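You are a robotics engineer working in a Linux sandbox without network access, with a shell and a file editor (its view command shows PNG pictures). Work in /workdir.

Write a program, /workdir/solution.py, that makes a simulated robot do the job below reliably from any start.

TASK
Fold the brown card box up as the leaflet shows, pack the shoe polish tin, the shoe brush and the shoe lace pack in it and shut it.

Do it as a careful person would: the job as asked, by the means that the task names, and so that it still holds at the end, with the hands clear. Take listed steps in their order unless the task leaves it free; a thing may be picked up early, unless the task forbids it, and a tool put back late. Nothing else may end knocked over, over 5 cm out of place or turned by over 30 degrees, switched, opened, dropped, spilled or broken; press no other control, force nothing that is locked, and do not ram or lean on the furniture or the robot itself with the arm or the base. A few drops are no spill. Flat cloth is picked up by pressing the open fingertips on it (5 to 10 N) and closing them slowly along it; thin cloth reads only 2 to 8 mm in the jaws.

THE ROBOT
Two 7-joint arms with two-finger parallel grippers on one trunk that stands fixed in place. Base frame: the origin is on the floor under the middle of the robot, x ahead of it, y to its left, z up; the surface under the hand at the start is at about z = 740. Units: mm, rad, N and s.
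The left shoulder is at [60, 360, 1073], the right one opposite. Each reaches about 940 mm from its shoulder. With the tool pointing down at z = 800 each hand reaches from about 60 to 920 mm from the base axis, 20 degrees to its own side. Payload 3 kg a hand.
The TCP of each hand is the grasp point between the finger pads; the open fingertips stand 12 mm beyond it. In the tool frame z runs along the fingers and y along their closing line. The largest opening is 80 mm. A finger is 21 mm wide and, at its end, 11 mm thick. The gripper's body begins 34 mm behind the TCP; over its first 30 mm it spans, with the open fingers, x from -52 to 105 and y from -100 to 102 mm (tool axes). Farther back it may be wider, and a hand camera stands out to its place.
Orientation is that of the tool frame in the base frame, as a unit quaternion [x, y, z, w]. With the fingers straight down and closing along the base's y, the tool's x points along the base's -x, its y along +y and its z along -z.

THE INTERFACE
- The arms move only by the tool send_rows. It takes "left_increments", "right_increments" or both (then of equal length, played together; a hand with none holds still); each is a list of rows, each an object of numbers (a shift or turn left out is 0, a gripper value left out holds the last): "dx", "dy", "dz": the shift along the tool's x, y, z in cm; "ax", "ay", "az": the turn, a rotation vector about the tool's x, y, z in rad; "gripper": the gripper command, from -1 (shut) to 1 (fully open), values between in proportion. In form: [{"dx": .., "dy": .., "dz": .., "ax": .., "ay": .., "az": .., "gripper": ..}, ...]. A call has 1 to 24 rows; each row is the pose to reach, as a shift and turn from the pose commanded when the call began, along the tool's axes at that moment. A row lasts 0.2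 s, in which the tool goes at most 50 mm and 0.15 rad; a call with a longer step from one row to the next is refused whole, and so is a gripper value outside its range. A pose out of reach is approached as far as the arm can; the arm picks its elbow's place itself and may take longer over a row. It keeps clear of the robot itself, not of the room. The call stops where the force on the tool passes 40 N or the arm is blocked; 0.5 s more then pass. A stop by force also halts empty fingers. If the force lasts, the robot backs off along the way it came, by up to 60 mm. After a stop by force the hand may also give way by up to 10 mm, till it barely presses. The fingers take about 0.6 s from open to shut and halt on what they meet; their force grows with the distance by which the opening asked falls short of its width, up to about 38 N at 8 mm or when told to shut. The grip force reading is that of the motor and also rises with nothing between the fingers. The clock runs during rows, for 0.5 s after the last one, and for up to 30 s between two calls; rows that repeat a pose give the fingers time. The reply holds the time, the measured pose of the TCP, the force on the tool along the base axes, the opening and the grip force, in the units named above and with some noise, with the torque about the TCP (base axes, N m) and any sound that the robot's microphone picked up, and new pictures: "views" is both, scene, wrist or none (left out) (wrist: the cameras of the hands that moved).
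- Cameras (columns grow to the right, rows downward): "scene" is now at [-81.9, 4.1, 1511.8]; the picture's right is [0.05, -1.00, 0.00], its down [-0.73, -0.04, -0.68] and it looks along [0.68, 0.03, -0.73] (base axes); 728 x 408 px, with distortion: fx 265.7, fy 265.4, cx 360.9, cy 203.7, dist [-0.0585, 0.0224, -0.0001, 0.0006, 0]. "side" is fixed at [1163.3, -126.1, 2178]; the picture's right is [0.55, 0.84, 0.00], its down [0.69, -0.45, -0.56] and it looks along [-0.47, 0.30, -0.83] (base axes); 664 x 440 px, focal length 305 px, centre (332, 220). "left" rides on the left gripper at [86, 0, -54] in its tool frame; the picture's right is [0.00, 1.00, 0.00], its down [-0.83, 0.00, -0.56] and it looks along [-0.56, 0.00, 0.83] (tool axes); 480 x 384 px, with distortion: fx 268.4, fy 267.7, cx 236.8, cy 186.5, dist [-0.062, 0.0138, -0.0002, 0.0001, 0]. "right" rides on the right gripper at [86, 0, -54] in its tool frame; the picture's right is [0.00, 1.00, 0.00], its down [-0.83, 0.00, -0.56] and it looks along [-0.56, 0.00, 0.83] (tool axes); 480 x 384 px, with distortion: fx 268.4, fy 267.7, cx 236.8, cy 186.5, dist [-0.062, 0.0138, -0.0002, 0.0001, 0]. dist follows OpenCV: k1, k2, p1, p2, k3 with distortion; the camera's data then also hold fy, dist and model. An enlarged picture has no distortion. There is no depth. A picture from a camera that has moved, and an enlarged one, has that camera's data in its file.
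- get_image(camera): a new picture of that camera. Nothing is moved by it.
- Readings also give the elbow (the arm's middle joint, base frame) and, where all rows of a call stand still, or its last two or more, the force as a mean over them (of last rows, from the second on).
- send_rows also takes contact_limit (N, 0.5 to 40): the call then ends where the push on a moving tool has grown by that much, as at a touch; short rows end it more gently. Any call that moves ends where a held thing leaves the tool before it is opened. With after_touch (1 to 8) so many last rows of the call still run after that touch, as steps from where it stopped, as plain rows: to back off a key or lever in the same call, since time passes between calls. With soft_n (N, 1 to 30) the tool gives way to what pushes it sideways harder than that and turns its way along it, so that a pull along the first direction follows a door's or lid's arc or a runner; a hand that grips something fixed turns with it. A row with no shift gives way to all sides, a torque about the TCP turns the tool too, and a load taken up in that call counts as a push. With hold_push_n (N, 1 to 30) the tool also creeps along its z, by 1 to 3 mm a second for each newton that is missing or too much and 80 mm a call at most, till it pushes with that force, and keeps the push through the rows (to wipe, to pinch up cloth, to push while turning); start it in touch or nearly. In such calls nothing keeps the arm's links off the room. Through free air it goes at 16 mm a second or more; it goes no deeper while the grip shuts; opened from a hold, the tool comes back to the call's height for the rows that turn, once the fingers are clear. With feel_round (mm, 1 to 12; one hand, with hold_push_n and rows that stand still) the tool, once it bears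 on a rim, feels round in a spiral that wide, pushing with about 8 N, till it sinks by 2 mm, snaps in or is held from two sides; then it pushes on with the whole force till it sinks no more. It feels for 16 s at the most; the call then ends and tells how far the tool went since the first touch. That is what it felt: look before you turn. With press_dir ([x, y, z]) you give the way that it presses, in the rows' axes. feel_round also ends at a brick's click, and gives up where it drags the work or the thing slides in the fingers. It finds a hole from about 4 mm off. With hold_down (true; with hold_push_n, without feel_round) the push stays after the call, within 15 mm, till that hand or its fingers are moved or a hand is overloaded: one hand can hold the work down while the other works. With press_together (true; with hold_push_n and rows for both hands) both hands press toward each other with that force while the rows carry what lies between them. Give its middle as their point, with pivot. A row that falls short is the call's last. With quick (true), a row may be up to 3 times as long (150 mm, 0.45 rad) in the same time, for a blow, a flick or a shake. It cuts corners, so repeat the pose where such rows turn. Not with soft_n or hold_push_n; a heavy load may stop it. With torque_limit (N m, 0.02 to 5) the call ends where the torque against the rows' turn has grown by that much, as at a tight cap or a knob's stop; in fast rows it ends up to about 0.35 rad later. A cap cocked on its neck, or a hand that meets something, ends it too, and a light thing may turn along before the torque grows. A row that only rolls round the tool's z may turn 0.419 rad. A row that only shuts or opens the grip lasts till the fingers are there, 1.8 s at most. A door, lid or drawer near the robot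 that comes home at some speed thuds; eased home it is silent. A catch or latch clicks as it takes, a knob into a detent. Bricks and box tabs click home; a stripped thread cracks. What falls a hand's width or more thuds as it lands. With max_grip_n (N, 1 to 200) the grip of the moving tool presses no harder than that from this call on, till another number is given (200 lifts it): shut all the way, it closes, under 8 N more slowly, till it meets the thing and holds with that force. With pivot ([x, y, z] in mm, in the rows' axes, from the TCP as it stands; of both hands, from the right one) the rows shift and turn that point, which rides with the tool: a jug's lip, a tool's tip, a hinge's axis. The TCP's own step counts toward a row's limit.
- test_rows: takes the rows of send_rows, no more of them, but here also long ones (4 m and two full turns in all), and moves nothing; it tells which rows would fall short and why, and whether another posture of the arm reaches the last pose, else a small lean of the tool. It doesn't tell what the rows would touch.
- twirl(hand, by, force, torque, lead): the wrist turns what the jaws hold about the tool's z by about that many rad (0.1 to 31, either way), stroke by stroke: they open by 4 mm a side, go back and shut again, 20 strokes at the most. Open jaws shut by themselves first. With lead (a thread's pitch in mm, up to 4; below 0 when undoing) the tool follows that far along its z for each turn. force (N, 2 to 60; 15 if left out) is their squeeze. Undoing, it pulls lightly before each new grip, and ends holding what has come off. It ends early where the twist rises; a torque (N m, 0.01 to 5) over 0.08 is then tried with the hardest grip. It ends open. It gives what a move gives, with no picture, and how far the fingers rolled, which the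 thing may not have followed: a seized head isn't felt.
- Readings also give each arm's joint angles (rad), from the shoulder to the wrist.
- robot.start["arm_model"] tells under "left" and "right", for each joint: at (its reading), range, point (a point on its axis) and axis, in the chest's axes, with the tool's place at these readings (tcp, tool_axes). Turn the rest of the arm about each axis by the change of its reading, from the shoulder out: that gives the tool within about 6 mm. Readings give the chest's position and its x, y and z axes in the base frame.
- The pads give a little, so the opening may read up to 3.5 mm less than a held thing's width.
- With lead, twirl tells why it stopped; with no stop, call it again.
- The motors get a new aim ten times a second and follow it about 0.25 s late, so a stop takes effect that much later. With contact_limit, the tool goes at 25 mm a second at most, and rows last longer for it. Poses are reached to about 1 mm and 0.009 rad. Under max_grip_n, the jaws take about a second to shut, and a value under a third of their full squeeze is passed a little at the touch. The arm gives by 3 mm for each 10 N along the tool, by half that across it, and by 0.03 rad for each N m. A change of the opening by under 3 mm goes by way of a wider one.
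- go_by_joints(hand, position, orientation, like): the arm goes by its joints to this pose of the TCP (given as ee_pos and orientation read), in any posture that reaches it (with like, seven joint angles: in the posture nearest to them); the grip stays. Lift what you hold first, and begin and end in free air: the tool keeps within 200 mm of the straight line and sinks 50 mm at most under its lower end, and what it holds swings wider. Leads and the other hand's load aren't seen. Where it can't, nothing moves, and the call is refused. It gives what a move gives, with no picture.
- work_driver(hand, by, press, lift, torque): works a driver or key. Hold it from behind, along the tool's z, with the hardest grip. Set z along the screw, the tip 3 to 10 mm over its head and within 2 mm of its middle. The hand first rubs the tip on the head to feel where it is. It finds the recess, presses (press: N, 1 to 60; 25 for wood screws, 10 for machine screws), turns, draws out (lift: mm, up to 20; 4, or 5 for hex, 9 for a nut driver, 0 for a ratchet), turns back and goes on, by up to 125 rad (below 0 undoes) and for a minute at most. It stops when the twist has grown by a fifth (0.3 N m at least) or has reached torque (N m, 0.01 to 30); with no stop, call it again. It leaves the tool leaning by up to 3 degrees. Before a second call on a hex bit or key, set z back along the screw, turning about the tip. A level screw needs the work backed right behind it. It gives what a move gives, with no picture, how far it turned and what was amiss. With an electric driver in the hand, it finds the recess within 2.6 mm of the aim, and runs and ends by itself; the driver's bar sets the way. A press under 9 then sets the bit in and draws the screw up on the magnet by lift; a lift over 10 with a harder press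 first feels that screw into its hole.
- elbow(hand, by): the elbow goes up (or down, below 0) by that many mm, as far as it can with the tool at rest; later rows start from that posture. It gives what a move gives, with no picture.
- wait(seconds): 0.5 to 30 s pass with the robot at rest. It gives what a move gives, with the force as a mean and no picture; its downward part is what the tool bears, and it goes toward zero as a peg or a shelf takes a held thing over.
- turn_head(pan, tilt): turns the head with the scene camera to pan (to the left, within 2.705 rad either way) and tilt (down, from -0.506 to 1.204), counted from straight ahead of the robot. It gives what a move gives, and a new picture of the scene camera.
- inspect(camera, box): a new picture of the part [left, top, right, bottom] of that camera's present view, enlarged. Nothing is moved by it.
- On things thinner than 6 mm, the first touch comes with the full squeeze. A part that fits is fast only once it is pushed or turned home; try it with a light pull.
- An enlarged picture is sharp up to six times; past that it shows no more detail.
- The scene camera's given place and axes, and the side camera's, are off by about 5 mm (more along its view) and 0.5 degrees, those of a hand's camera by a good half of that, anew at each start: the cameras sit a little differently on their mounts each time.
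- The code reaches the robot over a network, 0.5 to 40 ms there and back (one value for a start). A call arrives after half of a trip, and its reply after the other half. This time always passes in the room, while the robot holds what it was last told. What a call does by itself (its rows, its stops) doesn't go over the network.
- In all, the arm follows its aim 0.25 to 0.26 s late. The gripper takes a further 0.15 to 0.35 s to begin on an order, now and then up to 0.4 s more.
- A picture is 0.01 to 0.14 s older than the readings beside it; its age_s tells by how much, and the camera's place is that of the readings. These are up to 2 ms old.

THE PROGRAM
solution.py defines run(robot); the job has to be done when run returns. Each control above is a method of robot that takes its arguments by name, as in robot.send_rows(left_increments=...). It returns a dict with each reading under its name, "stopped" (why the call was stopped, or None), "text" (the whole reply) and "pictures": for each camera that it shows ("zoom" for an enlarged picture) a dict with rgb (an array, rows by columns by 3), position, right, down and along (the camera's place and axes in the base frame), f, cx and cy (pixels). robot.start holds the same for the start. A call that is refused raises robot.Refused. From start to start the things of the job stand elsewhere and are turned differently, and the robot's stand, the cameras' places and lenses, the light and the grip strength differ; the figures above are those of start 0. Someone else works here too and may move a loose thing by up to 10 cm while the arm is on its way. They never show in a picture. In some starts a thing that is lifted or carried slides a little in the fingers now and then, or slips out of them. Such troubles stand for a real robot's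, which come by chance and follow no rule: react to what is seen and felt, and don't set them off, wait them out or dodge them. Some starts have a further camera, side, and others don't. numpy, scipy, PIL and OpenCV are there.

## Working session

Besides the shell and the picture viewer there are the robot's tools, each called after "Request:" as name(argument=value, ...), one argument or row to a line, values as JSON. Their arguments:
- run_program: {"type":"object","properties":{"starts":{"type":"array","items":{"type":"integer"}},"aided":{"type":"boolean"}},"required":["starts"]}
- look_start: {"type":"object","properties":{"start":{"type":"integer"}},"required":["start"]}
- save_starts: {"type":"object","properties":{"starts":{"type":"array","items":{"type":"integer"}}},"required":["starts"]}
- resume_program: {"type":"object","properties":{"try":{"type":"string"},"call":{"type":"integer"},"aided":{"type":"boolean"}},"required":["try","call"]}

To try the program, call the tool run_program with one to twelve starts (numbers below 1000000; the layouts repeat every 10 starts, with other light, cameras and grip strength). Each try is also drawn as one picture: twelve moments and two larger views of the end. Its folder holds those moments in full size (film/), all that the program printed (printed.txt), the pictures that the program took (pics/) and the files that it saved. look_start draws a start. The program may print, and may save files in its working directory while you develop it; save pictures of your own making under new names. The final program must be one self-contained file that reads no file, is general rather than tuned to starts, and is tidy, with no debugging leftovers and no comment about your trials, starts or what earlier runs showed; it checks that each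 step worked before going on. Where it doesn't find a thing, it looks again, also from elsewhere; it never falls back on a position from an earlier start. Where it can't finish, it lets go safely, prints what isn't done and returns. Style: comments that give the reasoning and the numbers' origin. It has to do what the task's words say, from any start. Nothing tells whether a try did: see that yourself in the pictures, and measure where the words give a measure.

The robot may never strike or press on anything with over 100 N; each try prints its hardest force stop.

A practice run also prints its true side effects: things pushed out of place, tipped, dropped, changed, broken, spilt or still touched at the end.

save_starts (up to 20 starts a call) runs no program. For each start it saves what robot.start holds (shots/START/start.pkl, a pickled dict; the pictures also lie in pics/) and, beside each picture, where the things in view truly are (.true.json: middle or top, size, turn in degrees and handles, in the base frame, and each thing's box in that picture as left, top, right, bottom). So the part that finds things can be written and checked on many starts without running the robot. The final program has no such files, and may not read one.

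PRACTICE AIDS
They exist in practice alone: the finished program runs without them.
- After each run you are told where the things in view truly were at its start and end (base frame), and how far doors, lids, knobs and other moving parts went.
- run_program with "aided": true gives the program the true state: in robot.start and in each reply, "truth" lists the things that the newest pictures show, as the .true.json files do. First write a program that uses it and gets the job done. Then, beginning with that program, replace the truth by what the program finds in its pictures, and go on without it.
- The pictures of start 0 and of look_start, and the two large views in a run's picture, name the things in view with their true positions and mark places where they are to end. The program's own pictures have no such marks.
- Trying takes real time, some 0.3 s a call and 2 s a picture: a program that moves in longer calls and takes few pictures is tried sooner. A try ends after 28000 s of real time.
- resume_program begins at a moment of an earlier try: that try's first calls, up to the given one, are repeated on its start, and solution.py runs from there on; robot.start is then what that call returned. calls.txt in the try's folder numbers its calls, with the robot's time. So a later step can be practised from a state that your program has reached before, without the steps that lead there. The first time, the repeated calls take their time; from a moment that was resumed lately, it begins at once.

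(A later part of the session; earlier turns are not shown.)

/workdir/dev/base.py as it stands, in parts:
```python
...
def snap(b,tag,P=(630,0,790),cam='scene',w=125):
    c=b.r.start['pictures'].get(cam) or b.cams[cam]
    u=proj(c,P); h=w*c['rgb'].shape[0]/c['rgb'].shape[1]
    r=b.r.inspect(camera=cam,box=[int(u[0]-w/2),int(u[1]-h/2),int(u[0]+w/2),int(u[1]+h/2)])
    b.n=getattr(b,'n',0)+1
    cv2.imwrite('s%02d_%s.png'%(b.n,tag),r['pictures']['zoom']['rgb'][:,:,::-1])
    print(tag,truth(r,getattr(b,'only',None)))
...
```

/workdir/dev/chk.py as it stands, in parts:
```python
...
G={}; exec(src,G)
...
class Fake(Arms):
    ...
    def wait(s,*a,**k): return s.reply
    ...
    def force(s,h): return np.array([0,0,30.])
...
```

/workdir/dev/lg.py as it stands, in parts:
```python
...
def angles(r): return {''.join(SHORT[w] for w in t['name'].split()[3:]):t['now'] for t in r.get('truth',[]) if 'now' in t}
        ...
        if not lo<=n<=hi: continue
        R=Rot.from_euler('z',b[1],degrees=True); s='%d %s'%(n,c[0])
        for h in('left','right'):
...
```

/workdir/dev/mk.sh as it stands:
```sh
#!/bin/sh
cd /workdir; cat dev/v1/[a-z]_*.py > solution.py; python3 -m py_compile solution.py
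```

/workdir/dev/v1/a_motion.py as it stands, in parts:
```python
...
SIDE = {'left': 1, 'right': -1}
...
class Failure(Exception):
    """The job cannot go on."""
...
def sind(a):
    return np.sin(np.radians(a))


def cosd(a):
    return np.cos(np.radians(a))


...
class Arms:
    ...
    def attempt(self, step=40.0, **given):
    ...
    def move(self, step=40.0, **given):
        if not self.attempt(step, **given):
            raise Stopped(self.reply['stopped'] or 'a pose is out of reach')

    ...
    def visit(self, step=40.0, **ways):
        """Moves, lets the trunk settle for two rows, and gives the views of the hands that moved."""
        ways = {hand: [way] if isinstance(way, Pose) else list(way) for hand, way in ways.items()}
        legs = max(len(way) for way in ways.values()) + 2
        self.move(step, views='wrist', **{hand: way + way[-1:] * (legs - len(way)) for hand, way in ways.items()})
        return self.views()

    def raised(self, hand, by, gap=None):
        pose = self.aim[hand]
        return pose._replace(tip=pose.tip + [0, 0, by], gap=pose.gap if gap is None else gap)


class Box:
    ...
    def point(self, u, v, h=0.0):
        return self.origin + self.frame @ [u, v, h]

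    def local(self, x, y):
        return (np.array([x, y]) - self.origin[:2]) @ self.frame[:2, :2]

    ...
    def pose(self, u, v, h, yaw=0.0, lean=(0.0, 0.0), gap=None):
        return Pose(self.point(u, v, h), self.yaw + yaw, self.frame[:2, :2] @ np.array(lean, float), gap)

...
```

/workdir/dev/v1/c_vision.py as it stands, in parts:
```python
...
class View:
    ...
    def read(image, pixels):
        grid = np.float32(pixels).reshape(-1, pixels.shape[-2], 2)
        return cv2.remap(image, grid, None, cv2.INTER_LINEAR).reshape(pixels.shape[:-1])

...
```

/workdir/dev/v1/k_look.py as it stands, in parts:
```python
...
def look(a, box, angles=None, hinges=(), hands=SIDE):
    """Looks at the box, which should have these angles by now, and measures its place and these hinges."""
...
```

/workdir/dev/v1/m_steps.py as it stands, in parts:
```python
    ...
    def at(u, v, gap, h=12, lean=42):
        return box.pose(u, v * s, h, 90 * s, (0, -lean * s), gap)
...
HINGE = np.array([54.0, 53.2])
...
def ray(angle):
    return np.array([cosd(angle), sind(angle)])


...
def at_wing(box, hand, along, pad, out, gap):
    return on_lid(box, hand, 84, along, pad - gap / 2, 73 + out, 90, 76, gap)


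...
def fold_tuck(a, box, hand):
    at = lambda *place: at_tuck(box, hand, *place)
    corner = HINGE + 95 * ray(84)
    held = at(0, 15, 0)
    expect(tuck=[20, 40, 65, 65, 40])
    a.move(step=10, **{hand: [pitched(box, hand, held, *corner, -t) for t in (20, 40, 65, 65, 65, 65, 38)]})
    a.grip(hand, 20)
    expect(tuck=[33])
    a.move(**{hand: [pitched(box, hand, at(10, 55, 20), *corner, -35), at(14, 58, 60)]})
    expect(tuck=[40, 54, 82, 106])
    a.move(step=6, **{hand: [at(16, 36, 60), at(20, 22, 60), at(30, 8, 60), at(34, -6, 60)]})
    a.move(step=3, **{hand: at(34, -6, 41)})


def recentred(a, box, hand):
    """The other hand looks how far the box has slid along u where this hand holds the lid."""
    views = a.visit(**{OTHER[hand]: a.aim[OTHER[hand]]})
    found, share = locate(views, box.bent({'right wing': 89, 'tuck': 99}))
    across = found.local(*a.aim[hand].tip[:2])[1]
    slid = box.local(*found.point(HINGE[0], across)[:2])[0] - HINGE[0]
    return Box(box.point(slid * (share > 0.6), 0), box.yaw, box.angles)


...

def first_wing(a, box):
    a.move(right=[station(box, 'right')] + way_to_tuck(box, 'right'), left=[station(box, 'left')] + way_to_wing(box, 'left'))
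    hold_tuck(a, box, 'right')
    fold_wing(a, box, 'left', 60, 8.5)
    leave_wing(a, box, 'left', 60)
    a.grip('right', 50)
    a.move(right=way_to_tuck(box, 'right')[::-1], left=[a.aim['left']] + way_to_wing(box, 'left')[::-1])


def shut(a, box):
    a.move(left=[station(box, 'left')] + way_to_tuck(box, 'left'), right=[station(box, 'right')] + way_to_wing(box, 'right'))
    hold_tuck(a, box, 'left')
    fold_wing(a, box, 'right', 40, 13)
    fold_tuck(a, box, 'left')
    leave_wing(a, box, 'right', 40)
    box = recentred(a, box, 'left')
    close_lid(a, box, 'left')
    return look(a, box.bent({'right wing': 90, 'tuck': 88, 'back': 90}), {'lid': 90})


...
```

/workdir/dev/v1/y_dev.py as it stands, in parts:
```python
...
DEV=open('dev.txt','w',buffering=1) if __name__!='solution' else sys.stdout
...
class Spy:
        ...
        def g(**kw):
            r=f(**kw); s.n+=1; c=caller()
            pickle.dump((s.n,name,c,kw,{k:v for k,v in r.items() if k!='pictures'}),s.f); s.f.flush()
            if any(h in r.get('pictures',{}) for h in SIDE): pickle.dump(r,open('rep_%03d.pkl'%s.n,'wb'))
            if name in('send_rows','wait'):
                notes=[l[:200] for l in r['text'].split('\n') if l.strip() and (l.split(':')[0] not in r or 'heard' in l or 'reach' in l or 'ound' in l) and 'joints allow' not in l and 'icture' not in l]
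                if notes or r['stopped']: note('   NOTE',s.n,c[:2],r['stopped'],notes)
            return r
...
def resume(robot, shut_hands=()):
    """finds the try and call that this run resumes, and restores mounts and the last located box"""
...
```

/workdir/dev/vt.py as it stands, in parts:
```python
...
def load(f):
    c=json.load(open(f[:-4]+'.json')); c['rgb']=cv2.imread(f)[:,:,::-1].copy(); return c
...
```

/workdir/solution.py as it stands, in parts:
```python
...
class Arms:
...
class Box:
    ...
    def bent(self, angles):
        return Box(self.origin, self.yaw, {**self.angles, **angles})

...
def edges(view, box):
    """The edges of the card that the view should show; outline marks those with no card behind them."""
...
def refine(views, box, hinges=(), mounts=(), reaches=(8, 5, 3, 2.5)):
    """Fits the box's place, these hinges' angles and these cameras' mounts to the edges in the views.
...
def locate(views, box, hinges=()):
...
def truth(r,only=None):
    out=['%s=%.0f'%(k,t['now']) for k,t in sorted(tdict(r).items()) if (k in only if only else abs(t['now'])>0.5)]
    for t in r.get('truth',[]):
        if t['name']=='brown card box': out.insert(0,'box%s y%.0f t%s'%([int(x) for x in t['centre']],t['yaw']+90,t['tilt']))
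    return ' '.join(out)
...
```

```bash
cd /workdir; sed -i "s/s='%d %s'%(n,c\[0\])/s='%d %s'%(n,c[0] if c else '')/" dev/lg.py
python3 - <<'E'
p='/workdir/dev/v1/m_steps.py'; s=open(p).read()
i=s.index('CARRY = '); j=s.index('def first_wing')
new='''TMAX, TCARRY = 130, 115


def close_lid(a, box, hand):
    s = SIDE[hand]
    depth = 31
    def wedge(theta, tuck):
        half = (180 - tuck) / 2
        pitch = theta - 90 - half
        hinge = HINGE - [np.interp(theta, (84, 110), (0, 6)), 0]
        u, h = hinge + 96.5 * ray(theta) + ray(theta - 90) + depth * cosd(half) * ray(pitch - 90)
        return box.pose(u, 0, h, -90 * s, (pitch, 0), 2 * depth * sind(half))
    def on_top(theta, pitch):
        gap = wedge(90, TCARRY).gap
        u, h = HINGE - [6, 0] + (96.5 - depth) * ray(theta) + ray(theta - 90) - gap / 2 * ray(pitch)
        return box.pose(u, 0, h, -90 * s, (pitch, 0), gap)
    a.move(step=5, **{hand: wedge(88, 102)})
    a.move(step=5, **{hand: [wedge(88, TMAX)] * 4})
    a.move(step=5, **{hand: [wedge(92, TCARRY)] * 2})
    for ts in ((105, 120), (135,), (146,), (151,), (156,)):
        a.move(step=6, **{hand: [wedge(t, TCARRY) for t in ts]})
    a.move(step=4, **{hand: [on_top(163, 17), on_top(170, 8)]})
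    a.move(step=3, **{hand: [on_top(180, -10)]})
    for k in range(4):
        a.move(step=1, **{hand: [a.raised(hand, -2)] * 6})
        if a.force(hand)[2] > 5: break
    a.wait(4)
    a.move(step=4, **{hand: a.raised(hand, 40)})
    a.move(**{hand: [a.raised(hand, 60), box.pose(-20, 215 * s, 150, -45 * s, (0, 0), 0)]})


'''
s=s[:i]+new+s[j:]
open(p,'w').write(s)
E
cat > dev/v1/z_run.py <<'E'

def run(robot):
    a,box,n=resume(robot)
    try:
        box=shut(a,box)
        a.wait(10); snap(a,'end',P=(595,10,790))
    except Failure as e:
        print('FAIL',a.robot.n,e)
        import traceback; traceback.print_exc(file=DEV)
E
sh dev/mk.sh; python3 - <<'E'
import sys; sys.path.insert(0,'/workdir/dev')
from chk import *
box=Box([584,15,740],0)
np.set_printoptions(precision=1,suppress=True)
a=Fake({'left':G['at_tuck'](box,'left',34,-6,41)})
def att(step=40,**g):
    for h,w in g.items():
        for p in ([w] if isinstance(w,Pose) else w): print(p.tip-box.origin,p.lean,p.gap); a.aim[h]=p
    return True
a.attempt=att; print(a.aim['left'].tip-box.origin)
G['close_lid'](a,box,'left')
E
```

```text
[ 49.9   0.  143.1]
[ 41.6   0.  131.4] [-41.   0.] 39.01786424508992
[ 44.7   0.  124.6] [-27.   0.] 26.202332227923364
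[ 44.7   0.  124.6] [-27.   0.] 26.202332227923364
[ 44.7   0.  124.6] [-27.   0.] 26.202332227923364
[ 44.7   0.  124.6] [-27.   0.] 26.202332227923364
[ 36.5   0.  127.1] [-30.5   0. ] 33.31257571750308
[ 36.5   0.  127.1] [-30.5   0. ] 33.31257571750308
[ 17.3   0.  121.7] [-17.5   0. ] 33.31257571750308
[ -0.5   0.  111.2] [-2.5  0. ] 33.31257571750308
[-13.9   0.   96.6] [12.5  0. ] 33.31257571750308
[-21.   0.  84.] [23.5  0. ] 33.31257571750308
[-23.4   0.   77.9] [28.5  0. ] 33.31257571750308
[-25.3   0.   71.6] [33.5  0. ] 33.31257571750308
[-30.3   0.   68.4] [17.  0.] 33.31257571750308
[-32.8   0.   63.2] [8. 0.] 33.31257571750308
[-33.9   0.   57.1] [-10.   0.] 33.31257571750308
[-33.9   0.   55.1] [-10.   0.] 33.31257571750308
[-33.9   0.   55.1] [-10.   0.] 33.31257571750308
[-33.9   0.   55.1] [-10.   0.] 33.31257571750308
[-33.9   0.   55.1] [-10.   0.] 33.31257571750308
[-33.9   0.   55.1] [-10.   0.] 33.31257571750308
[-33.9   0.   55.1] [-10.   0.] 33.31257571750308
[-33.9   0.   95.1] [-10.   0.] 33.31257571750308
[-33.9   0.  155.1] [-10.   0.] 33.31257571750308
[-20. 215. 150.] [0. 0.] 0
```

```bash
cd /workdir; python3 - <<'E'
p='/workdir/dev/v1/m_steps.py'; s=open(p).read()
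s=s.replace("""    a.move(step=5, **{hand: wedge(88, 102)})
    a.move(step=5, **{hand: [wedge(88, TMAX)] * 4})
    a.move(step=5, **{hand: [wedge(92, TCARRY)] * 2})
    for ts in ((105, 120), (135,), (146,), (151,), (156,)):""","""    a.move(step=4, **{hand: [wedge(102, TMAX)] * 3})
    for ts in ((112, 122), (135,), (146,), (151,), (156,)):""")
open(p,'w').write(s)
E
sh dev/mk.sh
```

```text
(no output)
```

Request:
resume_program(
  try="052_start7",
  call=220,
  aided=true,
)

```text
start 7: the program ran to its end; ended at 598 s after 33 calls; force stops 0; side effects: none; picture: runs/054_start7/film.png
truly, at the start (base frame, mm): brown card box middle [633.0, -49.0, 741.0], turned -105.0 degrees; shoe polish tin middle [669.0, 330.0, 749.0], turned -91.0 degrees; brown card box inside top [637.0, -50.0, 742.0], turned -105.0 degrees; shoe brush middle [623.0, -312.0, 751.0], turned -101.0 degrees; shoe lace pack middle [736.0, -328.0, 749.0], turned -91.0 degrees; brown card box right inner wall middle [592.0, -206.0, 741.0], turned to -0.0 degrees (shut 90.0, open 0.0); brown card box right wall top middle [599.0, -180.0, 741.0], turned to -0.0 degrees (shut 90.0, open 0.0); brown card box right outer wall middle [606.0, -152.0, 741.0], turned to -0.0 degrees (shut 90.0, open 0.0); brown card box right front ear middle [538.0, -126.0, 741.0], turned to -0.0 degrees (shut 90.0, open 0.0); brown card box right back ear middle [679.0, -163.0, 741.0], turned to 0.0 degrees (shut 90.0, open 0.0); brown card box left inner wall middle [674.0, 109.0, 741.0], turned to -0.0 degrees (shut 90.0, open 0.0); brown card box left wall top middle [667.0, 82.0, 741.0], turned to -0.0 degrees (shut 90.0, open 0.0); brown card box left front ear middle [588.0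, 66.0, 741.0], turned to -0.0 degrees (shut 90.0, open 0.0); brown card box left outer wall middle [660.0, 55.0, 741.0], turned to -0.0 degrees (shut 90.0, open 0.0); brown card box right lid wing middle [754.0, -175.0, 741.0], turned to 0.0 degrees (shut 90.0, open 0.0); brown card box front wall middle [561.0, -30.0, 741.0], turned to 0.0 degrees (shut 90.0, open 0.0)
truly, at the end (base frame, mm): brown card box middle [580.0, 12.0, 741.0], turned -89.0 degrees; shoe polish tin middle [585.0, 14.0, 751.0], turned -90.0 degrees; brown card box inside top [584.0, 12.0, 742.0], turned -89.0 degrees; shoe brush middle [583.0, 62.0, 753.0], turned -178.0 degrees; shoe lace pack middle [578.0, -32.0, 751.0], turned -177.0 degrees; brown card box left lid wing middle [576.0, 85.0, 808.0], turned to 87.6 degrees (shut 90.0, open 0.0); brown card box right lid wing middle [579.0, -61.0, 808.0], turned to 88.9 degrees (shut 90.0, open 0.0); brown card box left wall top middle [578.0, 91.0, 793.0], turned to 90.5 degrees (shut 90.0, open 0.0); brown card box right wall top middle [581.0, -67.0, 794.0], turned to 78.7 degrees (shut 90.0, open 0.0); brown card box left outer wall middle [578.0, 93.0, 767.0], turned to 89.5 degrees (shut 90.0, open 0.0); brown card box left inner wall middle [578.0, 88.0, 768.0], turned to 88.7 degrees (shut 90.0, open 0.0); brown card box left front ear middle [549.0, 90.0, 767.0], turned to 89.4 degrees (shut 90.0, open 0.0); brown card box right outer wall middle [581.0, -69.0, 767.0], turned to 89.6 degrees (shut 90.0, open 0.0); brown card box right inner wall middle [581.0, -64.0, 769.0], turned to 100.4 degrees (shut 90.0, open 0.0); brown card box left back ear middle [605.0, 91.0, 765.0], turned to 89.4 degrees (shut 90.0, open 0.0);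 brown card box right front ear middle [552.0, -67.0, 767.0], turned to 89.4 degrees (shut 90.0, open 0.0)
truly, parts that move: brown card box right inner wall turns from 90 (shut) to 0 (open) degrees: -0 at the start, -0 to 110.5 on the way, 100.4 at the end; brown card box right wall top turns from 90 (shut) to 0 (open) degrees: -0 at the start, -0.4 to 81.5 on the way, 78.7 at the end; brown card box right outer wall turns from 90 (shut) to 0 (open) degrees: -0 at the start, -2 to 90.9 on the way, 89.6 at the end; brown card box right front ear turns from 90 (shut) to 0 (open) degrees: -0 at the start, -1.3 to 154.7 on the way, 89.4 at the end; brown card box right back ear turns from 90 (shut) to 0 (open) degrees: 0 at the start, -1.1 to 152.4 on the way, 89.4 at the end; brown card box left inner wall turns from 90 (shut) to 0 (open) degrees: -0 at the start, -0 to 106 on the way, 88.7 at the end; brown card box left wall top turns from 90 (shut) to 0 (open) degrees: -0 at the start, -0.2 to 92.4 on the way, 90.5 at the end; brown card box left front ear turns from 90 (shut) to 0 (open) degrees: -0 at the start, -1.3 to 155.5 on the way, 89.4 at the end
```

```bash
cd /workdir; r=$(ls runs | tail -1); cut -c1-200 runs/$r/dev.txt; python3 dev/lg.py $r 228 260 fW,bW,Lid,tuck,RWt,RLidw
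```

```text
resumed /workdir/runs/053_start7 221 0.5
[237] t542 ['recentred:3', 'shut:6'] 0.2s box [592.5  13.5] y-1.7 q0.81 err [-0.5  0.5] 0.3 fW=86(?) bW=85(84) tuck=99(99) LfE=89(?) LbE=89(89) LoW=90(?) LWt=90(91) LiW=90(?) LLidw=85(87) RfE=89(?) Rb
[250] t572 ['look:6', 'shut:8'] 3.7s box [579.4  12.3] y1.2 q0.61 err [-0.6  0.3] 0.2 fW=86(?) bW=90(?) Lid=107(50) tuck=88(78) LfE=89(89) LbE=89(?) LoW=90(90) LWt=90(90) LiW=90(89) LLidw=85(88) RfE=8
[251] t580 ['look:6', 'shut:8'] 7.3s box [579.4  12.3] y1.2 q0.66 err [-0.6  0.3] 0.1 fW=86(?) bW=90(?) Lid=105(?) tuck=88(?) LfE=89(89) LbE=89(89) LoW=90(90) LWt=90(90) LiW=90(89) LLidw=85(88) RfE=89
[254] end box[580, 12, 741] y1 t0 LLidw=88 LWt=90 LbE=89 LfE=89 LiW=89 LoW=90 RLidw=89 RWt=79 RfE=89 RiW=100 RoW=90
228 fold_wing:4 R80,-55,91 g80 | box590,9 y1 bW=84 Lid=0 tuck=0 RWt=80 RLidw=137
229 fold_wing:6 R53,-55,94 g14 | box591,10 y1 fW=86 bW=84 Lid=0 tuck=0 RWt=80 RLidw=151
230 fold_tuck:5 L55,1,159 g1 | box591,9 y1 fW=86 bW=84 Lid=1 tuck=37 RWt=80 RLidw=153
231 fold_tuck:6 L55,0,159 g21 | box591,10 y1 fW=86 bW=84 Lid=0 tuck=29 RWt=80 RLidw=152
232 fold_tuck:8 L85,0,203 g60 | box591,10 y1 fW=86 bW=84 Lid=-0 tuck=29 RWt=80 RLidw=152
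233 fold_tuck:10 L60,1,142 g60 | box589,13 y-3 t3 bW=84 Lid=1 tuck=101 RWt=80 RLidw=152
234 fold_tuck:11 L47,0,143 g41 | box593,11 y-1 bW=84 Lid=0 tuck=99 RWt=80 RLidw=152
235 leave_wing:2 R51,-55,95 g80 | box592,13 y-2 bW=84 Lid=1 tuck=99 RWt=80 RLidw=89
236 leave_wing:3 R78,-165,112 g80 | box593,13 y-2 bW=84 Lid=1 tuck=99 RWt=80 RLidw=89
237 recentred:2 R79,-165,112 g80 | box593,13 y-2 bW=84 Lid=1 tuck=99 RWt=80 RLidw=89
238 close_lid:13 L33,-1,120 g24 | box582,11 y1 bW=91 Lid=2 tuck=138 RWt=79 RLidw=89
239 close_lid:15 L12,-2,109 F-0,-1,2 g34 | box577,11 y1 fW=86 bW=92 Lid=18 tuck=130 RWt=79 RLidw=89
240 close_lid:15 L4,-1,96 F0,2,2 g33 | box574,11 y1 fW=86 bW=92 Lid=29 tuck=135 RWt=79 RLidw=89
241 close_lid:15 L-4,-1,85 F0,-1,2 g33 | box574,10 y1 fW=86 bW=92 Lid=42 tuck=137 RWt=79 RLidw=89
242 close_lid:15 L-7,-1,78 F-0,1,2 g33 | box574,11 y1 fW=86 bW=92 Lid=50 tuck=137 RWt=79 RLidw=89
243 close_lid:15 L-8,-1,71 g33 | box575,11 y1 fW=86 bW=92 Lid=56 tuck=138 RWt=79 RLidw=89
244 close_lid:16 L-14,-2,72 F-3,5,18 g38 | box575,11 y1 fW=86 bW=92 Lid=62 tuck=128 RWt=79 RLidw=89
245 close_lid:17 L-12,-1,73 F2,4,28 g44 | box576,10 y2 t10 fW=86 bW=91 Lid=78 tuck=109 RWt=79 RLidw=89
246 close_lid:19 L-12,-2,70 F3,4,26 g45 | box576,10 y2 t12 fW=86 bW=91 Lid=82 tuck=107 RWt=79 RLidw=89
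247 close_lid:21 | box575,9 y2 t13 fW=86 bW=91 Lid=83 tuck=107 RWt=79 RLidw=89
248 close_lid:22 L-23,-2,94 F-2,0,0 g33 | box580,12 y1 fW=86 bW=91 Lid=54 tuck=89 RWt=79 RLidw=89
249 close_lid:23 L-10,213,151 g0 | box580,12 y1 RWt=79 RLidw=89
250 look:5 L-35,122,169 g0 R-32,-129,172 g0 | box580,12 y1 Lid=50 tuck=78 RWt=79 RLidw=89
251 look:5 L-10,167,150 g0 R-6,-174,150 g0 | box580,12 y1 RWt=79 RLidw=89
252  | box580,12 y1 RWt=79 RLidw=89
253 snap:2 | box580,12 y1 RWt=79 RLidw=89
254 snap:6 | box580,12 y1 RWt=79 RLidw=89
```

```bash
cd /workdir; cat > /tmp/t1.py <<'E'
import sys,pickle; sys.path.insert(0,'/workdir'); 
import solution as S, numpy as np, cv2
np.set_printoptions(precision=1,suppress=True)
def views(run,n,loc):
    L=pickle.load(open(f'/workdir/runs/{run}/loc_{loc:03d}.pkl','rb')); r=pickle.load(open(f'/workdir/runs/{run}/rep_{n:03d}.pkl','rb'))
    class R: start=r
    a=S.Arms(R); a.mounts=L['mounts']; return a.views(),S.Box(*L['box']),r
def draw(v,box,r):
    im=cv2.resize(r['pictures'][v.hand]['rgb'][:,:,::-1],None,fx=1.5,fy=1.5); e=S.edges(v,box)
    for p,o in zip(e.pixel,e.outline): cv2.circle(im,tuple(int(x*1.5+.5) for x in p),1,(0,0,255) if o else (0,255,0),-1)
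    return im
if __name__=='__main__':
    ims=[]
    for n,ang in((240,dict(back=91,lid=44,tuck=113)),(243,dict(back=91,lid=59,tuck=113))):
        V,b,r=views('053_start7',n,236)
        f,q=S.locate(V,b.bent(ang),['lid','tuck']); print(f.origin,f.yaw,q,{k:round(f.angles[k]) for k in ang},S.truth(r,['Lid','tuck','bW'])); ims.append(draw(V[0],f,r))
    V,b,r=views('054_start7',250,250)
    for h in (['lid'],['lid','tuck']):
        f,q=S.locate(V,b,h); print(f.origin,f.yaw,q,{k:round(f.angles[k]) for k in ang},S.truth(r,['Lid','tuck','bW']))
    f,q=S.refine(V,S.Box([580,12,740],1,b.angles).bent(dict(lid=50,tuck=78,back=86)),['lid','tuck','back']); print(f.origin,q,{k:round(f.angles[k]) for k in ang})
    cv2.imwrite('/tmp/a.png',np.vstack([np.hstack(ims),np.hstack([draw(v,f,r) for v in V])]))
E
python3 /tmp/t1.py
```

```text
[590.6  12.7 740. ] -2.387035899114052 0.8309859154929577 {'back': 91, 'lid': 44, 'tuck': 114} box[591, 12, 741] y-3 t0 Lid=41 bW=92 tuck=110
[595.5  12.5 740. ] 1.2717058354197759 0.8361204013377926 {'back': 91, 'lid': 61, 'tuck': 111} box[596, 12, 741] y1 t0 Lid=58 bW=92 tuck=106
[579.4  12.3 740. ] 1.1848786201549186 0.6115241635687733 {'back': 90, 'lid': 107, 'tuck': 88} box[580, 12, 741] y1 t0 Lid=50 tuck=78
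[579.4  12.3 740. ] 1.168735447491221 0.6446700507614214 {'back': 90, 'lid': 105, 'tuck': 75} box[580, 12, 741] y1 t0 Lid=50 tuck=78
[579.6  12.3 740. ] 0.91875 {'back': 93, 'lid': 40, 'tuck': 76}
```

View /tmp/a.png

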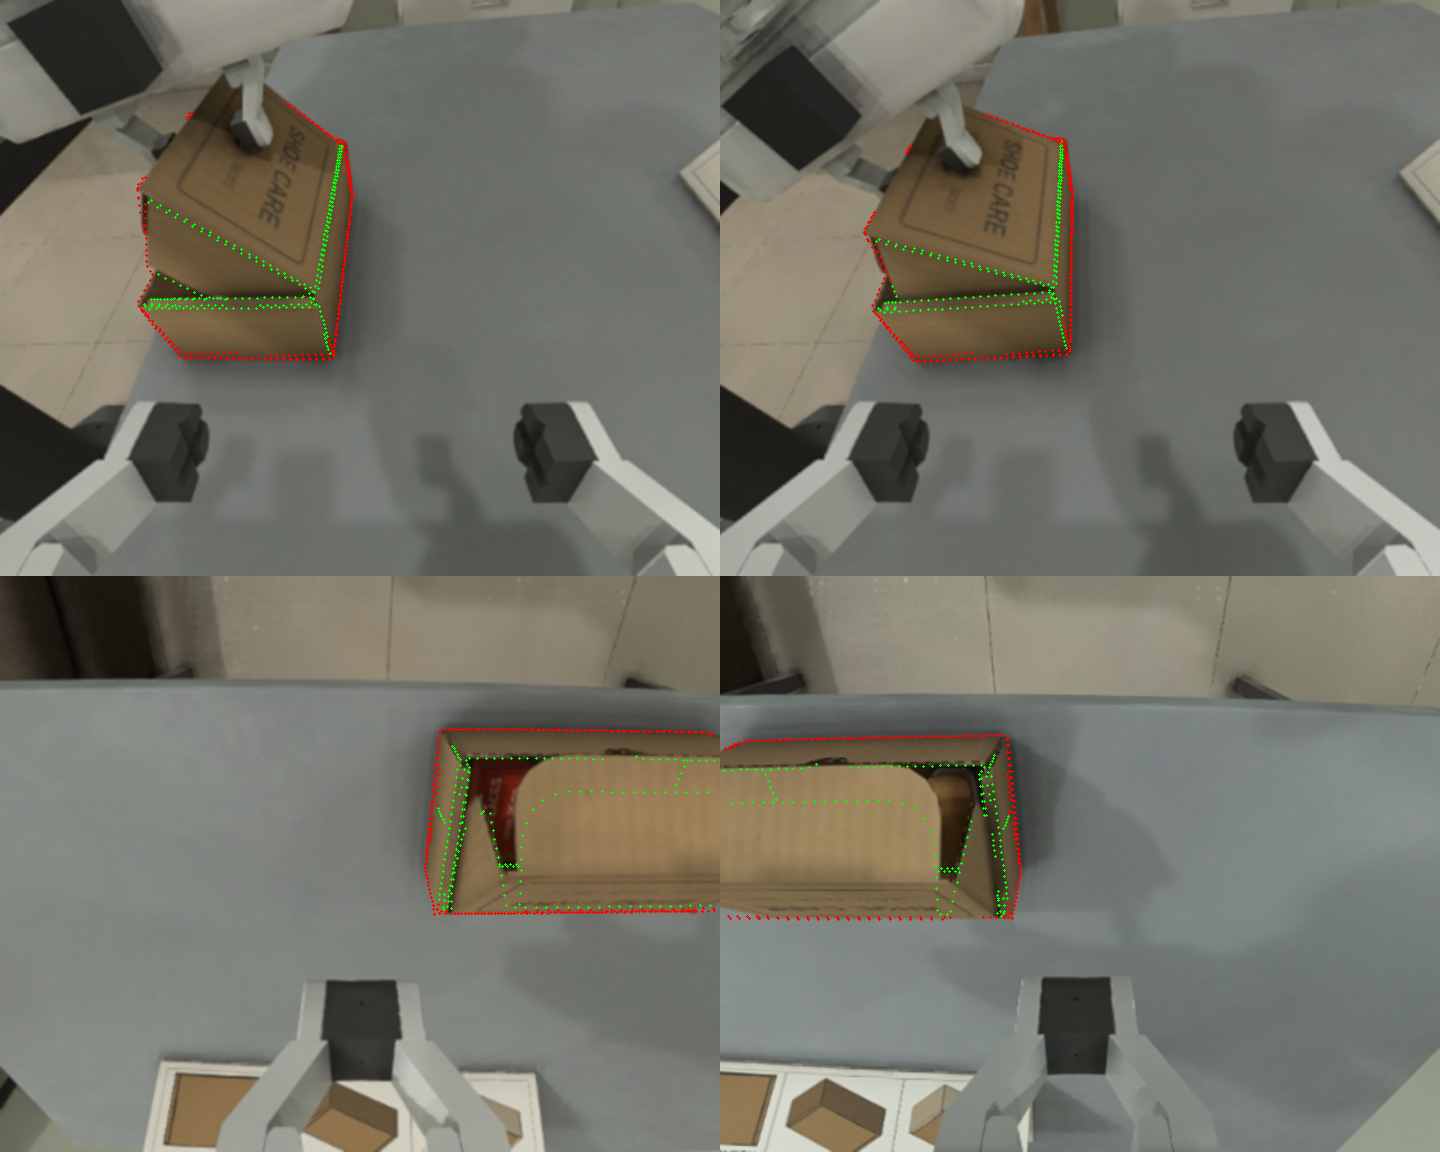

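```bash
cd /workdir; python3 - <<'E'
p='/workdir/dev/v1/m_steps.py'; s=open(p).read()
i=s.index('def recentred'); j=s.index('def first_wing')
new='''def side_look(a, box, angles, hinges=()):
    views = a.visit(right=at_wing(box, 'right', 60, 30, 92, 80))
    return locate(views, box.bent(angles), hinges)


def recentred(a, box, angles):
    """The right hand looks how far the box has slid along u where the left one holds the lid."""
    found, share = side_look(a, box, angles)
    across = found.local(*a.aim['left'].tip[:2])[1]
    slid = box.local(*found.point(HINGE[0], across)[:2])[0] - HINGE[0]
    return Box(box.point(slid if share > 0.6 else 0, 0), box.yaw, box.angles)


WEDGE = 37.0


def carry(box, theta, deeper=0):
    hinge = HINGE - [np.interp(theta, (84, 115), (0, 7)), 0]
    slant = np.interp(theta, (84, 105, 115, 130), (0, 24, 31, 34))
    pitch = theta - 90 - slant
    along = np.interp(theta, (84, 130), (89, 83.5)) - deeper
    u, h = hinge + along * ray(theta) + min(31, WEDGE * cosd(slant) - 1) * ray(theta + 90) + WEDGE / 2 * ray(pitch)
    return box.pose(u, 0, h, -90, (pitch, 0), WEDGE)


def on_top(box, theta, pitch):
    u, h = HINGE - [7, 0] + 62 * ray(theta) + ray(theta - 90) - WEDGE / 2 * ray(pitch)
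    return box.pose(u, 0, h, -90, (pitch, 0), WEDGE)


def close_lid(a, box):
    box = recentred(a, box, {'right wing': 89, 'tuck': 100})
    a.move(step=6, left=[carry(box, theta) for theta in (95, 105, 115)])
    for deeper in (0, 2.5, 5):
        a.move(step=6, left=[carry(box, theta, deeper) for theta in (115, 130, 143)])
        if a.attempt(step=3, contact_limit=5, left=[carry(box, theta, deeper) for theta in (149, 155)]) and \\
           a.attempt(step=3, contact_limit=5, left=[on_top(box, 163, 17), on_top(box, 170, 8)]):
            break
        a.attempt(step=6, left=[carry(box, theta, deeper) for theta in (143, 130, 115)])
        box = recentred(a, box, {'right wing': 89, 'tuck': 110, 'back': 88, 'lid': 27})
    else:
        raise Failure('the tuck flap does not go in behind the front wall')
    a.move(step=3, left=on_top(box, 180, -10))
    for k in range(4):
        a.move(step=1, left=[a.raised('left', -2)] * 6)
        if a.force('left')[2] > 5: break
    a.wait(4)
    a.move(step=4, left=a.raised('left', 40))
    a.move(left=[a.raised('left', 60), box.pose(-20, 215, 150, -45, (0, 0), 0)])


'''
s=s[:i]+new+s[j:]
s=s.replace("""    box = recentred(a, box, 'left')
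    close_lid(a, box, 'left')
    return look(a, box.bent({'right wing': 90, 'tuck': 88, 'back': 90}), {'lid': 90})""","""    close_lid(a, box)
    return side_look(a, box, {'right wing': 89, 'tuck': 88, 'back': 90, 'lid': 90}, ['lid'])""")
s=s.replace("""at(30, 8, 60), at(34, -6, 60)]})
    a.move(step=3, **{hand: at(34, -6, 41)})""","""at(28, 8, 60), at(31, -6, 60)]})
    a.move(step=3, **{hand: at(31, -6, WEDGE)})""")
open(p,'w').write(s)
E
sh dev/mk.sh
```

```text
(no output)
```

Request:
resume_program(
  try="052_start7",
  call=220,
  aided=true,
)

```text
start 7: the program ran to its end; ended at 576 s after 30 calls; force stops 0; side effects: none; picture: runs/055_start7/film.png
truly, at the start (base frame, mm): brown card box middle [633.0, -49.0, 741.0], turned -105.0 degrees; shoe polish tin middle [669.0, 330.0, 749.0], turned -91.0 degrees; brown card box inside top [637.0, -50.0, 742.0], turned -105.0 degrees; shoe brush middle [623.0, -312.0, 751.0], turned -101.0 degrees; shoe lace pack middle [736.0, -328.0, 749.0], turned -91.0 degrees; brown card box right inner wall middle [592.0, -206.0, 741.0], turned to -0.0 degrees (shut 90.0, open 0.0); brown card box right wall top middle [599.0, -180.0, 741.0], turned to -0.0 degrees (shut 90.0, open 0.0); brown card box right outer wall middle [606.0, -152.0, 741.0], turned to -0.0 degrees (shut 90.0, open 0.0); brown card box right front ear middle [538.0, -126.0, 741.0], turned to -0.0 degrees (shut 90.0, open 0.0); brown card box right back ear middle [679.0, -163.0, 741.0], turned to 0.0 degrees (shut 90.0, open 0.0); brown card box left inner wall middle [674.0, 109.0, 741.0], turned to -0.0 degrees (shut 90.0, open 0.0); brown card box left wall top middle [667.0, 82.0, 741.0], turned to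 -0.0 degrees (shut 90.0, open 0.0); brown card box left front ear middle [588.0, 66.0, 741.0], turned to -0.0 degrees (shut 90.0, open 0.0); brown card box left outer wall middle [660.0, 55.0, 741.0], turned to -0.0 degrees (shut 90.0, open 0.0); brown card box right lid wing middle [754.0, -175.0, 741.0], turned to 0.0 degrees (shut 90.0, open 0.0); brown card box front wall middle [561.0, -30.0, 741.0], turned to 0.0 degrees (shut 90.0, open 0.0)
truly, at the end (base frame, mm): brown card box middle [593.0, 12.0, 741.0], turned -89.0 degrees; shoe polish tin middle [594.0, 14.0, 751.0], turned -93.0 degrees; brown card box inside top [597.0, 12.0, 742.0], turned -89.0 degrees; shoe brush middle [595.0, 61.0, 753.0], turned -179.0 degrees; shoe lace pack middle [585.0, -32.0, 751.0], turned -179.0 degrees; brown card box right wall top middle [594.0, -67.0, 794.0], turned to 78.5 degrees (shut 90.0, open 0.0); brown card box right back ear middle [621.0, -67.0, 765.0], turned to 89.4 degrees (shut 90.0, open 0.0); brown card box right outer wall middle [594.0, -69.0, 767.0], turned to 89.6 degrees (shut 90.0, open 0.0); brown card box right inner wall middle [594.0, -64.0, 769.0], turned to 100.6 degrees (shut 90.0, open 0.0); brown card box right lid wing middle [593.0, -61.0, 772.0], turned to 88.9 degrees (shut 90.0, open 0.0); brown card box right front ear middle [563.0, -67.0, 768.0], turned to 89.4 degrees (shut 90.0, open 0.0); brown card box left wall top middle [592.0, 91.0, 793.0], turned to 90.4 degrees (shut 90.0, open 0.0); brown card box left front ear middle [561.0, 90.0, 768.0], turned to 89.3 degrees (shut 90.0, open 0.0); brown card box left outer wall middle [592.0, 93.0, 767.0], turned to 89.5 degrees (shut 90.0, open 0.0); brown card box left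 lid wing middle [592.0, 85.0, 772.0], turned to 88.8 degrees (shut 90.0, open 0.0); brown card box left inner wall middle [592.0, 88.0, 768.0], turned to 88.8 degrees (shut 90.0, open 0.0)
truly, parts that move: brown card box right inner wall turns from 90 (shut) to 0 (open) degrees: -0 at the start, -0 to 100.6 on the way, 100.6 at the end; brown card box right wall top turns from 90 (shut) to 0 (open) degrees: -0 at the start, -0 to 79.6 on the way, 78.5 at the end; brown card box right outer wall turns from 90 (shut) to 0 (open) degrees: -0 at the start, -0 to 89.6 on the way, 89.6 at the end; brown card box right front ear turns from 90 (shut) to 0 (open) degrees: -0 at the start, -0 to 89.4 on the way, 89.4 at the end; brown card box right back ear turns from 90 (shut) to 0 (open) degrees: 0 at the start, 0 to 89.4 on the way, 89.4 at the end; brown card box left inner wall turns from 90 (shut) to 0 (open) degrees: -0 at the start, -0 to 88.8 on the way, 88.8 at the end; brown card box left wall top turns from 90 (shut) to 0 (open) degrees: -0 at the start, -0 to 90.6 on the way, 90.4 at the end; brown card box left front ear turns from 90 (shut) to 0 (open) degrees: -0 at the start, -0 to 89.4 on the way, 89.3 at the end
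```

```bash
cd /workdir; r=$(ls runs | tail -1); cut -c1-140 runs/$r/dev.txt; python3 dev/lg.py $r 231 260 fW,bW,Lid,tuck
```

```text
resumed /workdir/runs/053_start7 221 0.5
[237] t541 ['side_look:2', 'recentred:2'] 0.1s box [591.7  13.5] y-1.8 q0.80 err [-0.3  0.5] 0.2 fW=86(?) bW=85(84) tuck=100(100) LfE=89(?) 
[248] t565 ['side_look:2', 'shut:7'] 0.8s box [591.7  11.7] y0.5 q0.84 err [-1.3 -0.3] -0.3 fW=86(?) bW=90(?) Lid=86(?) tuck=88(?) LfE=89(89
[251] end box[593, 12, 741] y1 t0 LLidw=89 LWt=90 LfE=89 LiW=89 LoW=90 RLidw=89 RWt=78 RbE=89 RfE=89 RiW=101 RoW=90
231 fold_tuck:6 L54,0,159 g20 | box593,10 y1 fW=86 bW=84 Lid=0 tuck=28
232 fold_tuck:8 L83,-0,204 g60 | box592,10 y1 fW=86 bW=84 Lid=-1 tuck=28
233 fold_tuck:10 L64,0,142 g60 | box588,15 y-4 t5 bW=84 Lid=1 tuck=101
234 fold_tuck:11 L47,-1,143 g36 | box593,12 y-1 bW=84 Lid=-0 tuck=100
235 leave_wing:2 R51,-55,95 g80 | box592,13 y-2 bW=84 Lid=-0 tuck=100
236 leave_wing:3 R79,-165,112 g80 | box592,13 y-2 bW=84 Lid=0 tuck=100
237 side_look:1 R79,-165,112 g80 | box592,13 y-2 bW=84 Lid=0 tuck=100
238 close_lid:2 L1,-3,115 F1,0,2 g37 | box592,13 y-2 fW=86 bW=92 Lid=24 tuck=109
239 close_lid:4 L-22,-4,86 F-1,0,3 g37 | box593,13 y0 fW=86 bW=92 Lid=52 tuck=108
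240 close_lid:5 L-32,-4,71 F-1,0,2 g37 | box597,14 y1 fW=84 bW=92 Lid=66 tuck=99
241 close_lid:6 L-36,-2,62 g37 | box594,13 y1 fW=83 bW=92 Lid=79 tuck=96
242 close_lid:12 L-36,-2,57 F-0,-1,2 g37 | box593,12 y1 fW=83 bW=92 Lid=91 tuck=88
243 close_lid:14 L-36,-3,56 F-0,1,4 g37 | box593,12 y1 fW=83 bW=92 Lid=91 tuck=88
244 close_lid:14 L-35,-3,56 F-1,0,7 g36 | box593,12 y1 fW=83 bW=91 Lid=91 tuck=88
245 close_lid:16 | box593,12 y1 fW=83 bW=91 Lid=91 tuck=88
246 close_lid:17 L-35,-2,93 g37 | box593,12 y1 fW=83 bW=91 Lid=91 tuck=88
247 close_lid:18 L-23,213,150 g0 | box593,12 y1
248 side_look:1 R70,-168,112 g80 | box593,12 y1
249  | box593,12 y1
250 snap:2 | box593,12 y1
251 snap:6 | box593,12 y1
```

```bash
cd /workdir; python3 - <<'E'
p='/workdir/dev/v1/m_steps.py'; s=open(p).read()
s=s.replace("np.interp(theta, (84, 130), (89, 83.5)) - deeper","np.interp(theta, (84, 105, 122), (89, 85, 76.5)) - deeper")
s=s.replace("HINGE - [7, 0] + 62 * ray(theta)","HINGE - [7, 0] + 58 * ray(theta)")
s=s.replace("""        a.move(step=6, left=[carry(box, theta, deeper) for theta in (115, 130, 143)])
""","""        a.move(step=6, left=[carry(box, theta, deeper) for theta in (115, 122, 132)])
        a.move(step=6, left=[carry(box, theta, deeper) for theta in (143,)])
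        a.move(step=6, left=[carry(box, theta, deeper) for theta in (149,)])
""")
open(p,'w').write(s)
E
sh dev/mk.sh
```

```text
(no output)
```

Request:
resume_program(
  try="052_start7",
  call=220,
  aided=true,
)

```text
start 7: the program ran to its end; ended at 577 s after 32 calls; force stops 0; side effects: none; picture: runs/056_start7/film.png
truly, at the start (base frame, mm): brown card box middle [633.0, -49.0, 741.0], turned -105.0 degrees; shoe polish tin middle [669.0, 330.0, 749.0], turned -91.0 degrees; brown card box inside top [637.0, -50.0, 742.0], turned -105.0 degrees; shoe brush middle [623.0, -312.0, 751.0], turned -101.0 degrees; shoe lace pack middle [736.0, -328.0, 749.0], turned -91.0 degrees; brown card box right inner wall middle [592.0, -206.0, 741.0], turned to -0.0 degrees (shut 90.0, open 0.0); brown card box right wall top middle [599.0, -180.0, 741.0], turned to -0.0 degrees (shut 90.0, open 0.0); brown card box right outer wall middle [606.0, -152.0, 741.0], turned to -0.0 degrees (shut 90.0, open 0.0); brown card box right front ear middle [538.0, -126.0, 741.0], turned to -0.0 degrees (shut 90.0, open 0.0); brown card box right back ear middle [679.0, -163.0, 741.0], turned to 0.0 degrees (shut 90.0, open 0.0); brown card box left inner wall middle [674.0, 109.0, 741.0], turned to -0.0 degrees (shut 90.0, open 0.0); brown card box left wall top middle [667.0, 82.0, 741.0], turned to -0.0 degrees (shut 90.0, open 0.0); brown card box left front ear middle [588.0, 66.0, 741.0], turned to -0.0 degrees (shut 90.0, open 0.0); brown card box left outer wall middle [660.0, 55.0, 741.0], turned to -0.0 degrees (shut 90.0, open 0.0); brown card box right lid wing middle [754.0, -175.0, 741.0], turned to 0.0 degrees (shut 90.0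, open 0.0); brown card box front wall middle [561.0, -30.0, 741.0], turned to 0.0 degrees (shut 90.0, open 0.0)
truly, at the end (base frame, mm): brown card box middle [590.0, 12.0, 741.0], turned -89.0 degrees; shoe polish tin middle [589.0, 14.0, 751.0], turned -91.0 degrees; brown card box inside top [594.0, 12.0, 742.0], turned -89.0 degrees; shoe brush middle [588.0, 61.0, 753.0], turned -178.0 degrees; shoe lace pack middle [583.0, -33.0, 751.0], turned -178.0 degrees; brown card box right wall top middle [591.0, -67.0, 794.0], turned to 78.5 degrees (shut 90.0, open 0.0); brown card box right back ear middle [618.0, -67.0, 765.0], turned to 89.4 degrees (shut 90.0, open 0.0); brown card box right outer wall middle [591.0, -69.0, 767.0], turned to 89.6 degrees (shut 90.0, open 0.0); brown card box right inner wall middle [591.0, -64.0, 769.0], turned to 100.5 degrees (shut 90.0, open 0.0); brown card box right lid wing middle [590.0, -61.0, 772.0], turned to 88.9 degrees (shut 90.0, open 0.0); brown card box right front ear middle [560.0, -68.0, 768.0], turned to 89.4 degrees (shut 90.0, open 0.0); brown card box left wall top middle [588.0, 90.0, 793.0], turned to 90.5 degrees (shut 90.0, open 0.0); brown card box left outer wall middle [588.0, 93.0, 767.0], turned to 89.5 degrees (shut 90.0, open 0.0); brown card box left front ear middle [558.0, 90.0, 768.0], turned to 89.3 degrees (shut 90.0, open 0.0); brown card box left lid wing middle [588.0, 84.0, 772.0], turned to 88.8 degrees (shut 90.0, open 0.0); brown card box left inner wall middle [588.0, 87.0, 768.0], turned to 88.7 degrees (shut 90.0, open 0.0)
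truly, parts that move: brown card box right inner wall turns from 90 (shut) to 0 (open) degrees: -0 at the start, -0 to 100.5 on the way, 100.5 at the end; brown card box right wall top turns from 90 (shut) to 0 (open) degrees: -0 at the start, -0 to 79.6 on the way, 78.5 at the end; brown card box right outer wall turns from 90 (shut) to 0 (open) degrees: -0 at the start, -0 to 89.6 on the way, 89.6 at the end; brown card box right front ear turns from 90 (shut) to 0 (open) degrees: -0 at the start, -0 to 89.4 on the way, 89.4 at the end; brown card box right back ear turns from 90 (shut) to 0 (open) degrees: 0 at the start, 0 to 89.4 on the way, 89.4 at the end; brown card box left inner wall turns from 90 (shut) to 0 (open) degrees: -0 at the start, -0 to 88.7 on the way, 88.7 at the end; brown card box left wall top turns from 90 (shut) to 0 (open) degrees: -0 at the start, -0 to 90.6 on the way, 90.5 at the end; brown card box left front ear turns from 90 (shut) to 0 (open) degrees: -0 at the start, -0 to 89.4 on the way, 89.3 at the end
```

```bash
cd /workdir; r=$(ls runs | tail -1); cut -c1-140 runs/$r/dev.txt; python3 dev/lg.py $r 233 260 fW,bW,Lid,tuck
```

```text
resumed /workdir/runs/053_start7 221 0.5
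[237] t540 ['side_look:2', 'recentred:2'] 0.8s box [590.8  13.2] y-2.8 q0.79 err [-0.2  0.2] 0.2 fW=86(?) bW=85(84) tuck=100(100) LfE=89(?) 
[250] t566 ['side_look:2', 'shut:7'] 0.7s box [588.3  11.6] y0.8 q0.84 err [-1.7 -0.4] -0.2 fW=86(?) bW=90(?) Lid=86(?) tuck=88(?) LfE=89(89
[253] end box[590, 12, 741] y1 t0 LLidw=89 LWt=90 LfE=89 LiW=89 LoW=90 RLidw=89 RWt=78 RbE=89 RfE=89 RiW=100 RoW=90
233 fold_tuck:10 L64,1,142 g60 | box588,14 y-4 t4 bW=84 Lid=-1 tuck=102
234 fold_tuck:11 L48,0,143 F-0,1,2 g37 | box593,11 y-1 bW=84 Lid=1 tuck=100
235 leave_wing:2 R52,-54,94 g80 | box591,13 y-3 bW=84 Lid=1 tuck=101
236 leave_wing:3 R83,-164,112 g80 | box591,13 y-3 bW=84 Lid=1 tuck=100
237 side_look:1 R83,-164,112 g80 | box591,13 y-3 bW=84 Lid=1 tuck=100
238 close_lid:2 L3,-2,111 F0,1,2 g37 | box591,12 y-3 fW=86 bW=92 Lid=25 tuck=116
239 close_lid:4 L-10,-2,93 g38 | box591,12 y-2 fW=86 bW=92 Lid=42 tuck=121
240 close_lid:5 L-17,-3,81 g37 | box592,12 y0 fW=86 bW=92 Lid=53 tuck=119
241 close_lid:6 L-21,-3,74 F-1,0,2 g38 | box593,12 y0 fW=86 bW=92 Lid=60 tuck=118
242 close_lid:7 L-24,-3,67 F-0,2,1 g37 | box594,12 y1 fW=86 bW=92 Lid=66 tuck=115
243 close_lid:8 L-30,-3,61 F0,1,2 g37 | box591,12 y1 fW=83 bW=92 Lid=80 tuck=96
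244 close_lid:14 L-30,-2,57 F-0,1,2 g37 | box590,11 y1 fW=83 bW=92 Lid=91 tuck=88
245 close_lid:16 L-29,-2,57 F-1,1,5 g36 | box590,11 y1 fW=83 bW=92 Lid=91 tuck=88
246 close_lid:16 L-29,-2,56 F0,2,8 g37 | box590,11 y1 fW=83 bW=92 Lid=91 tuck=88
247 close_lid:18 | box590,11 y1 fW=83 bW=92 Lid=91 tuck=88
248 close_lid:19 L-29,-3,92 g37 | box590,12 y1 fW=83 bW=92 Lid=91 tuck=88
249 close_lid:20 L-23,212,149 g0 | box590,12 y1
250 side_look:1 R73,-168,112 g80 | box590,12 y1
251  | box590,12 y1
252 snap:2 | box590,12 y1
253 snap:6 | box590,12 y1
```

```bash
cd /workdir; sed -i 's/for deeper in (0, 2.5, 5):/for deeper in (-13, 6):/' dev/v1/m_steps.py; sed -i 's/a.move(step=6, left=\[carry(box, theta) for theta in (95, 105, 115)\])/a.move(step=6, left=[carry(box, theta, d) for theta, d in ((95,0), (105,-4), (115,-10))])/' dev/v1/m_steps.py; sh dev/mk.sh
```

```text
(no output)
```

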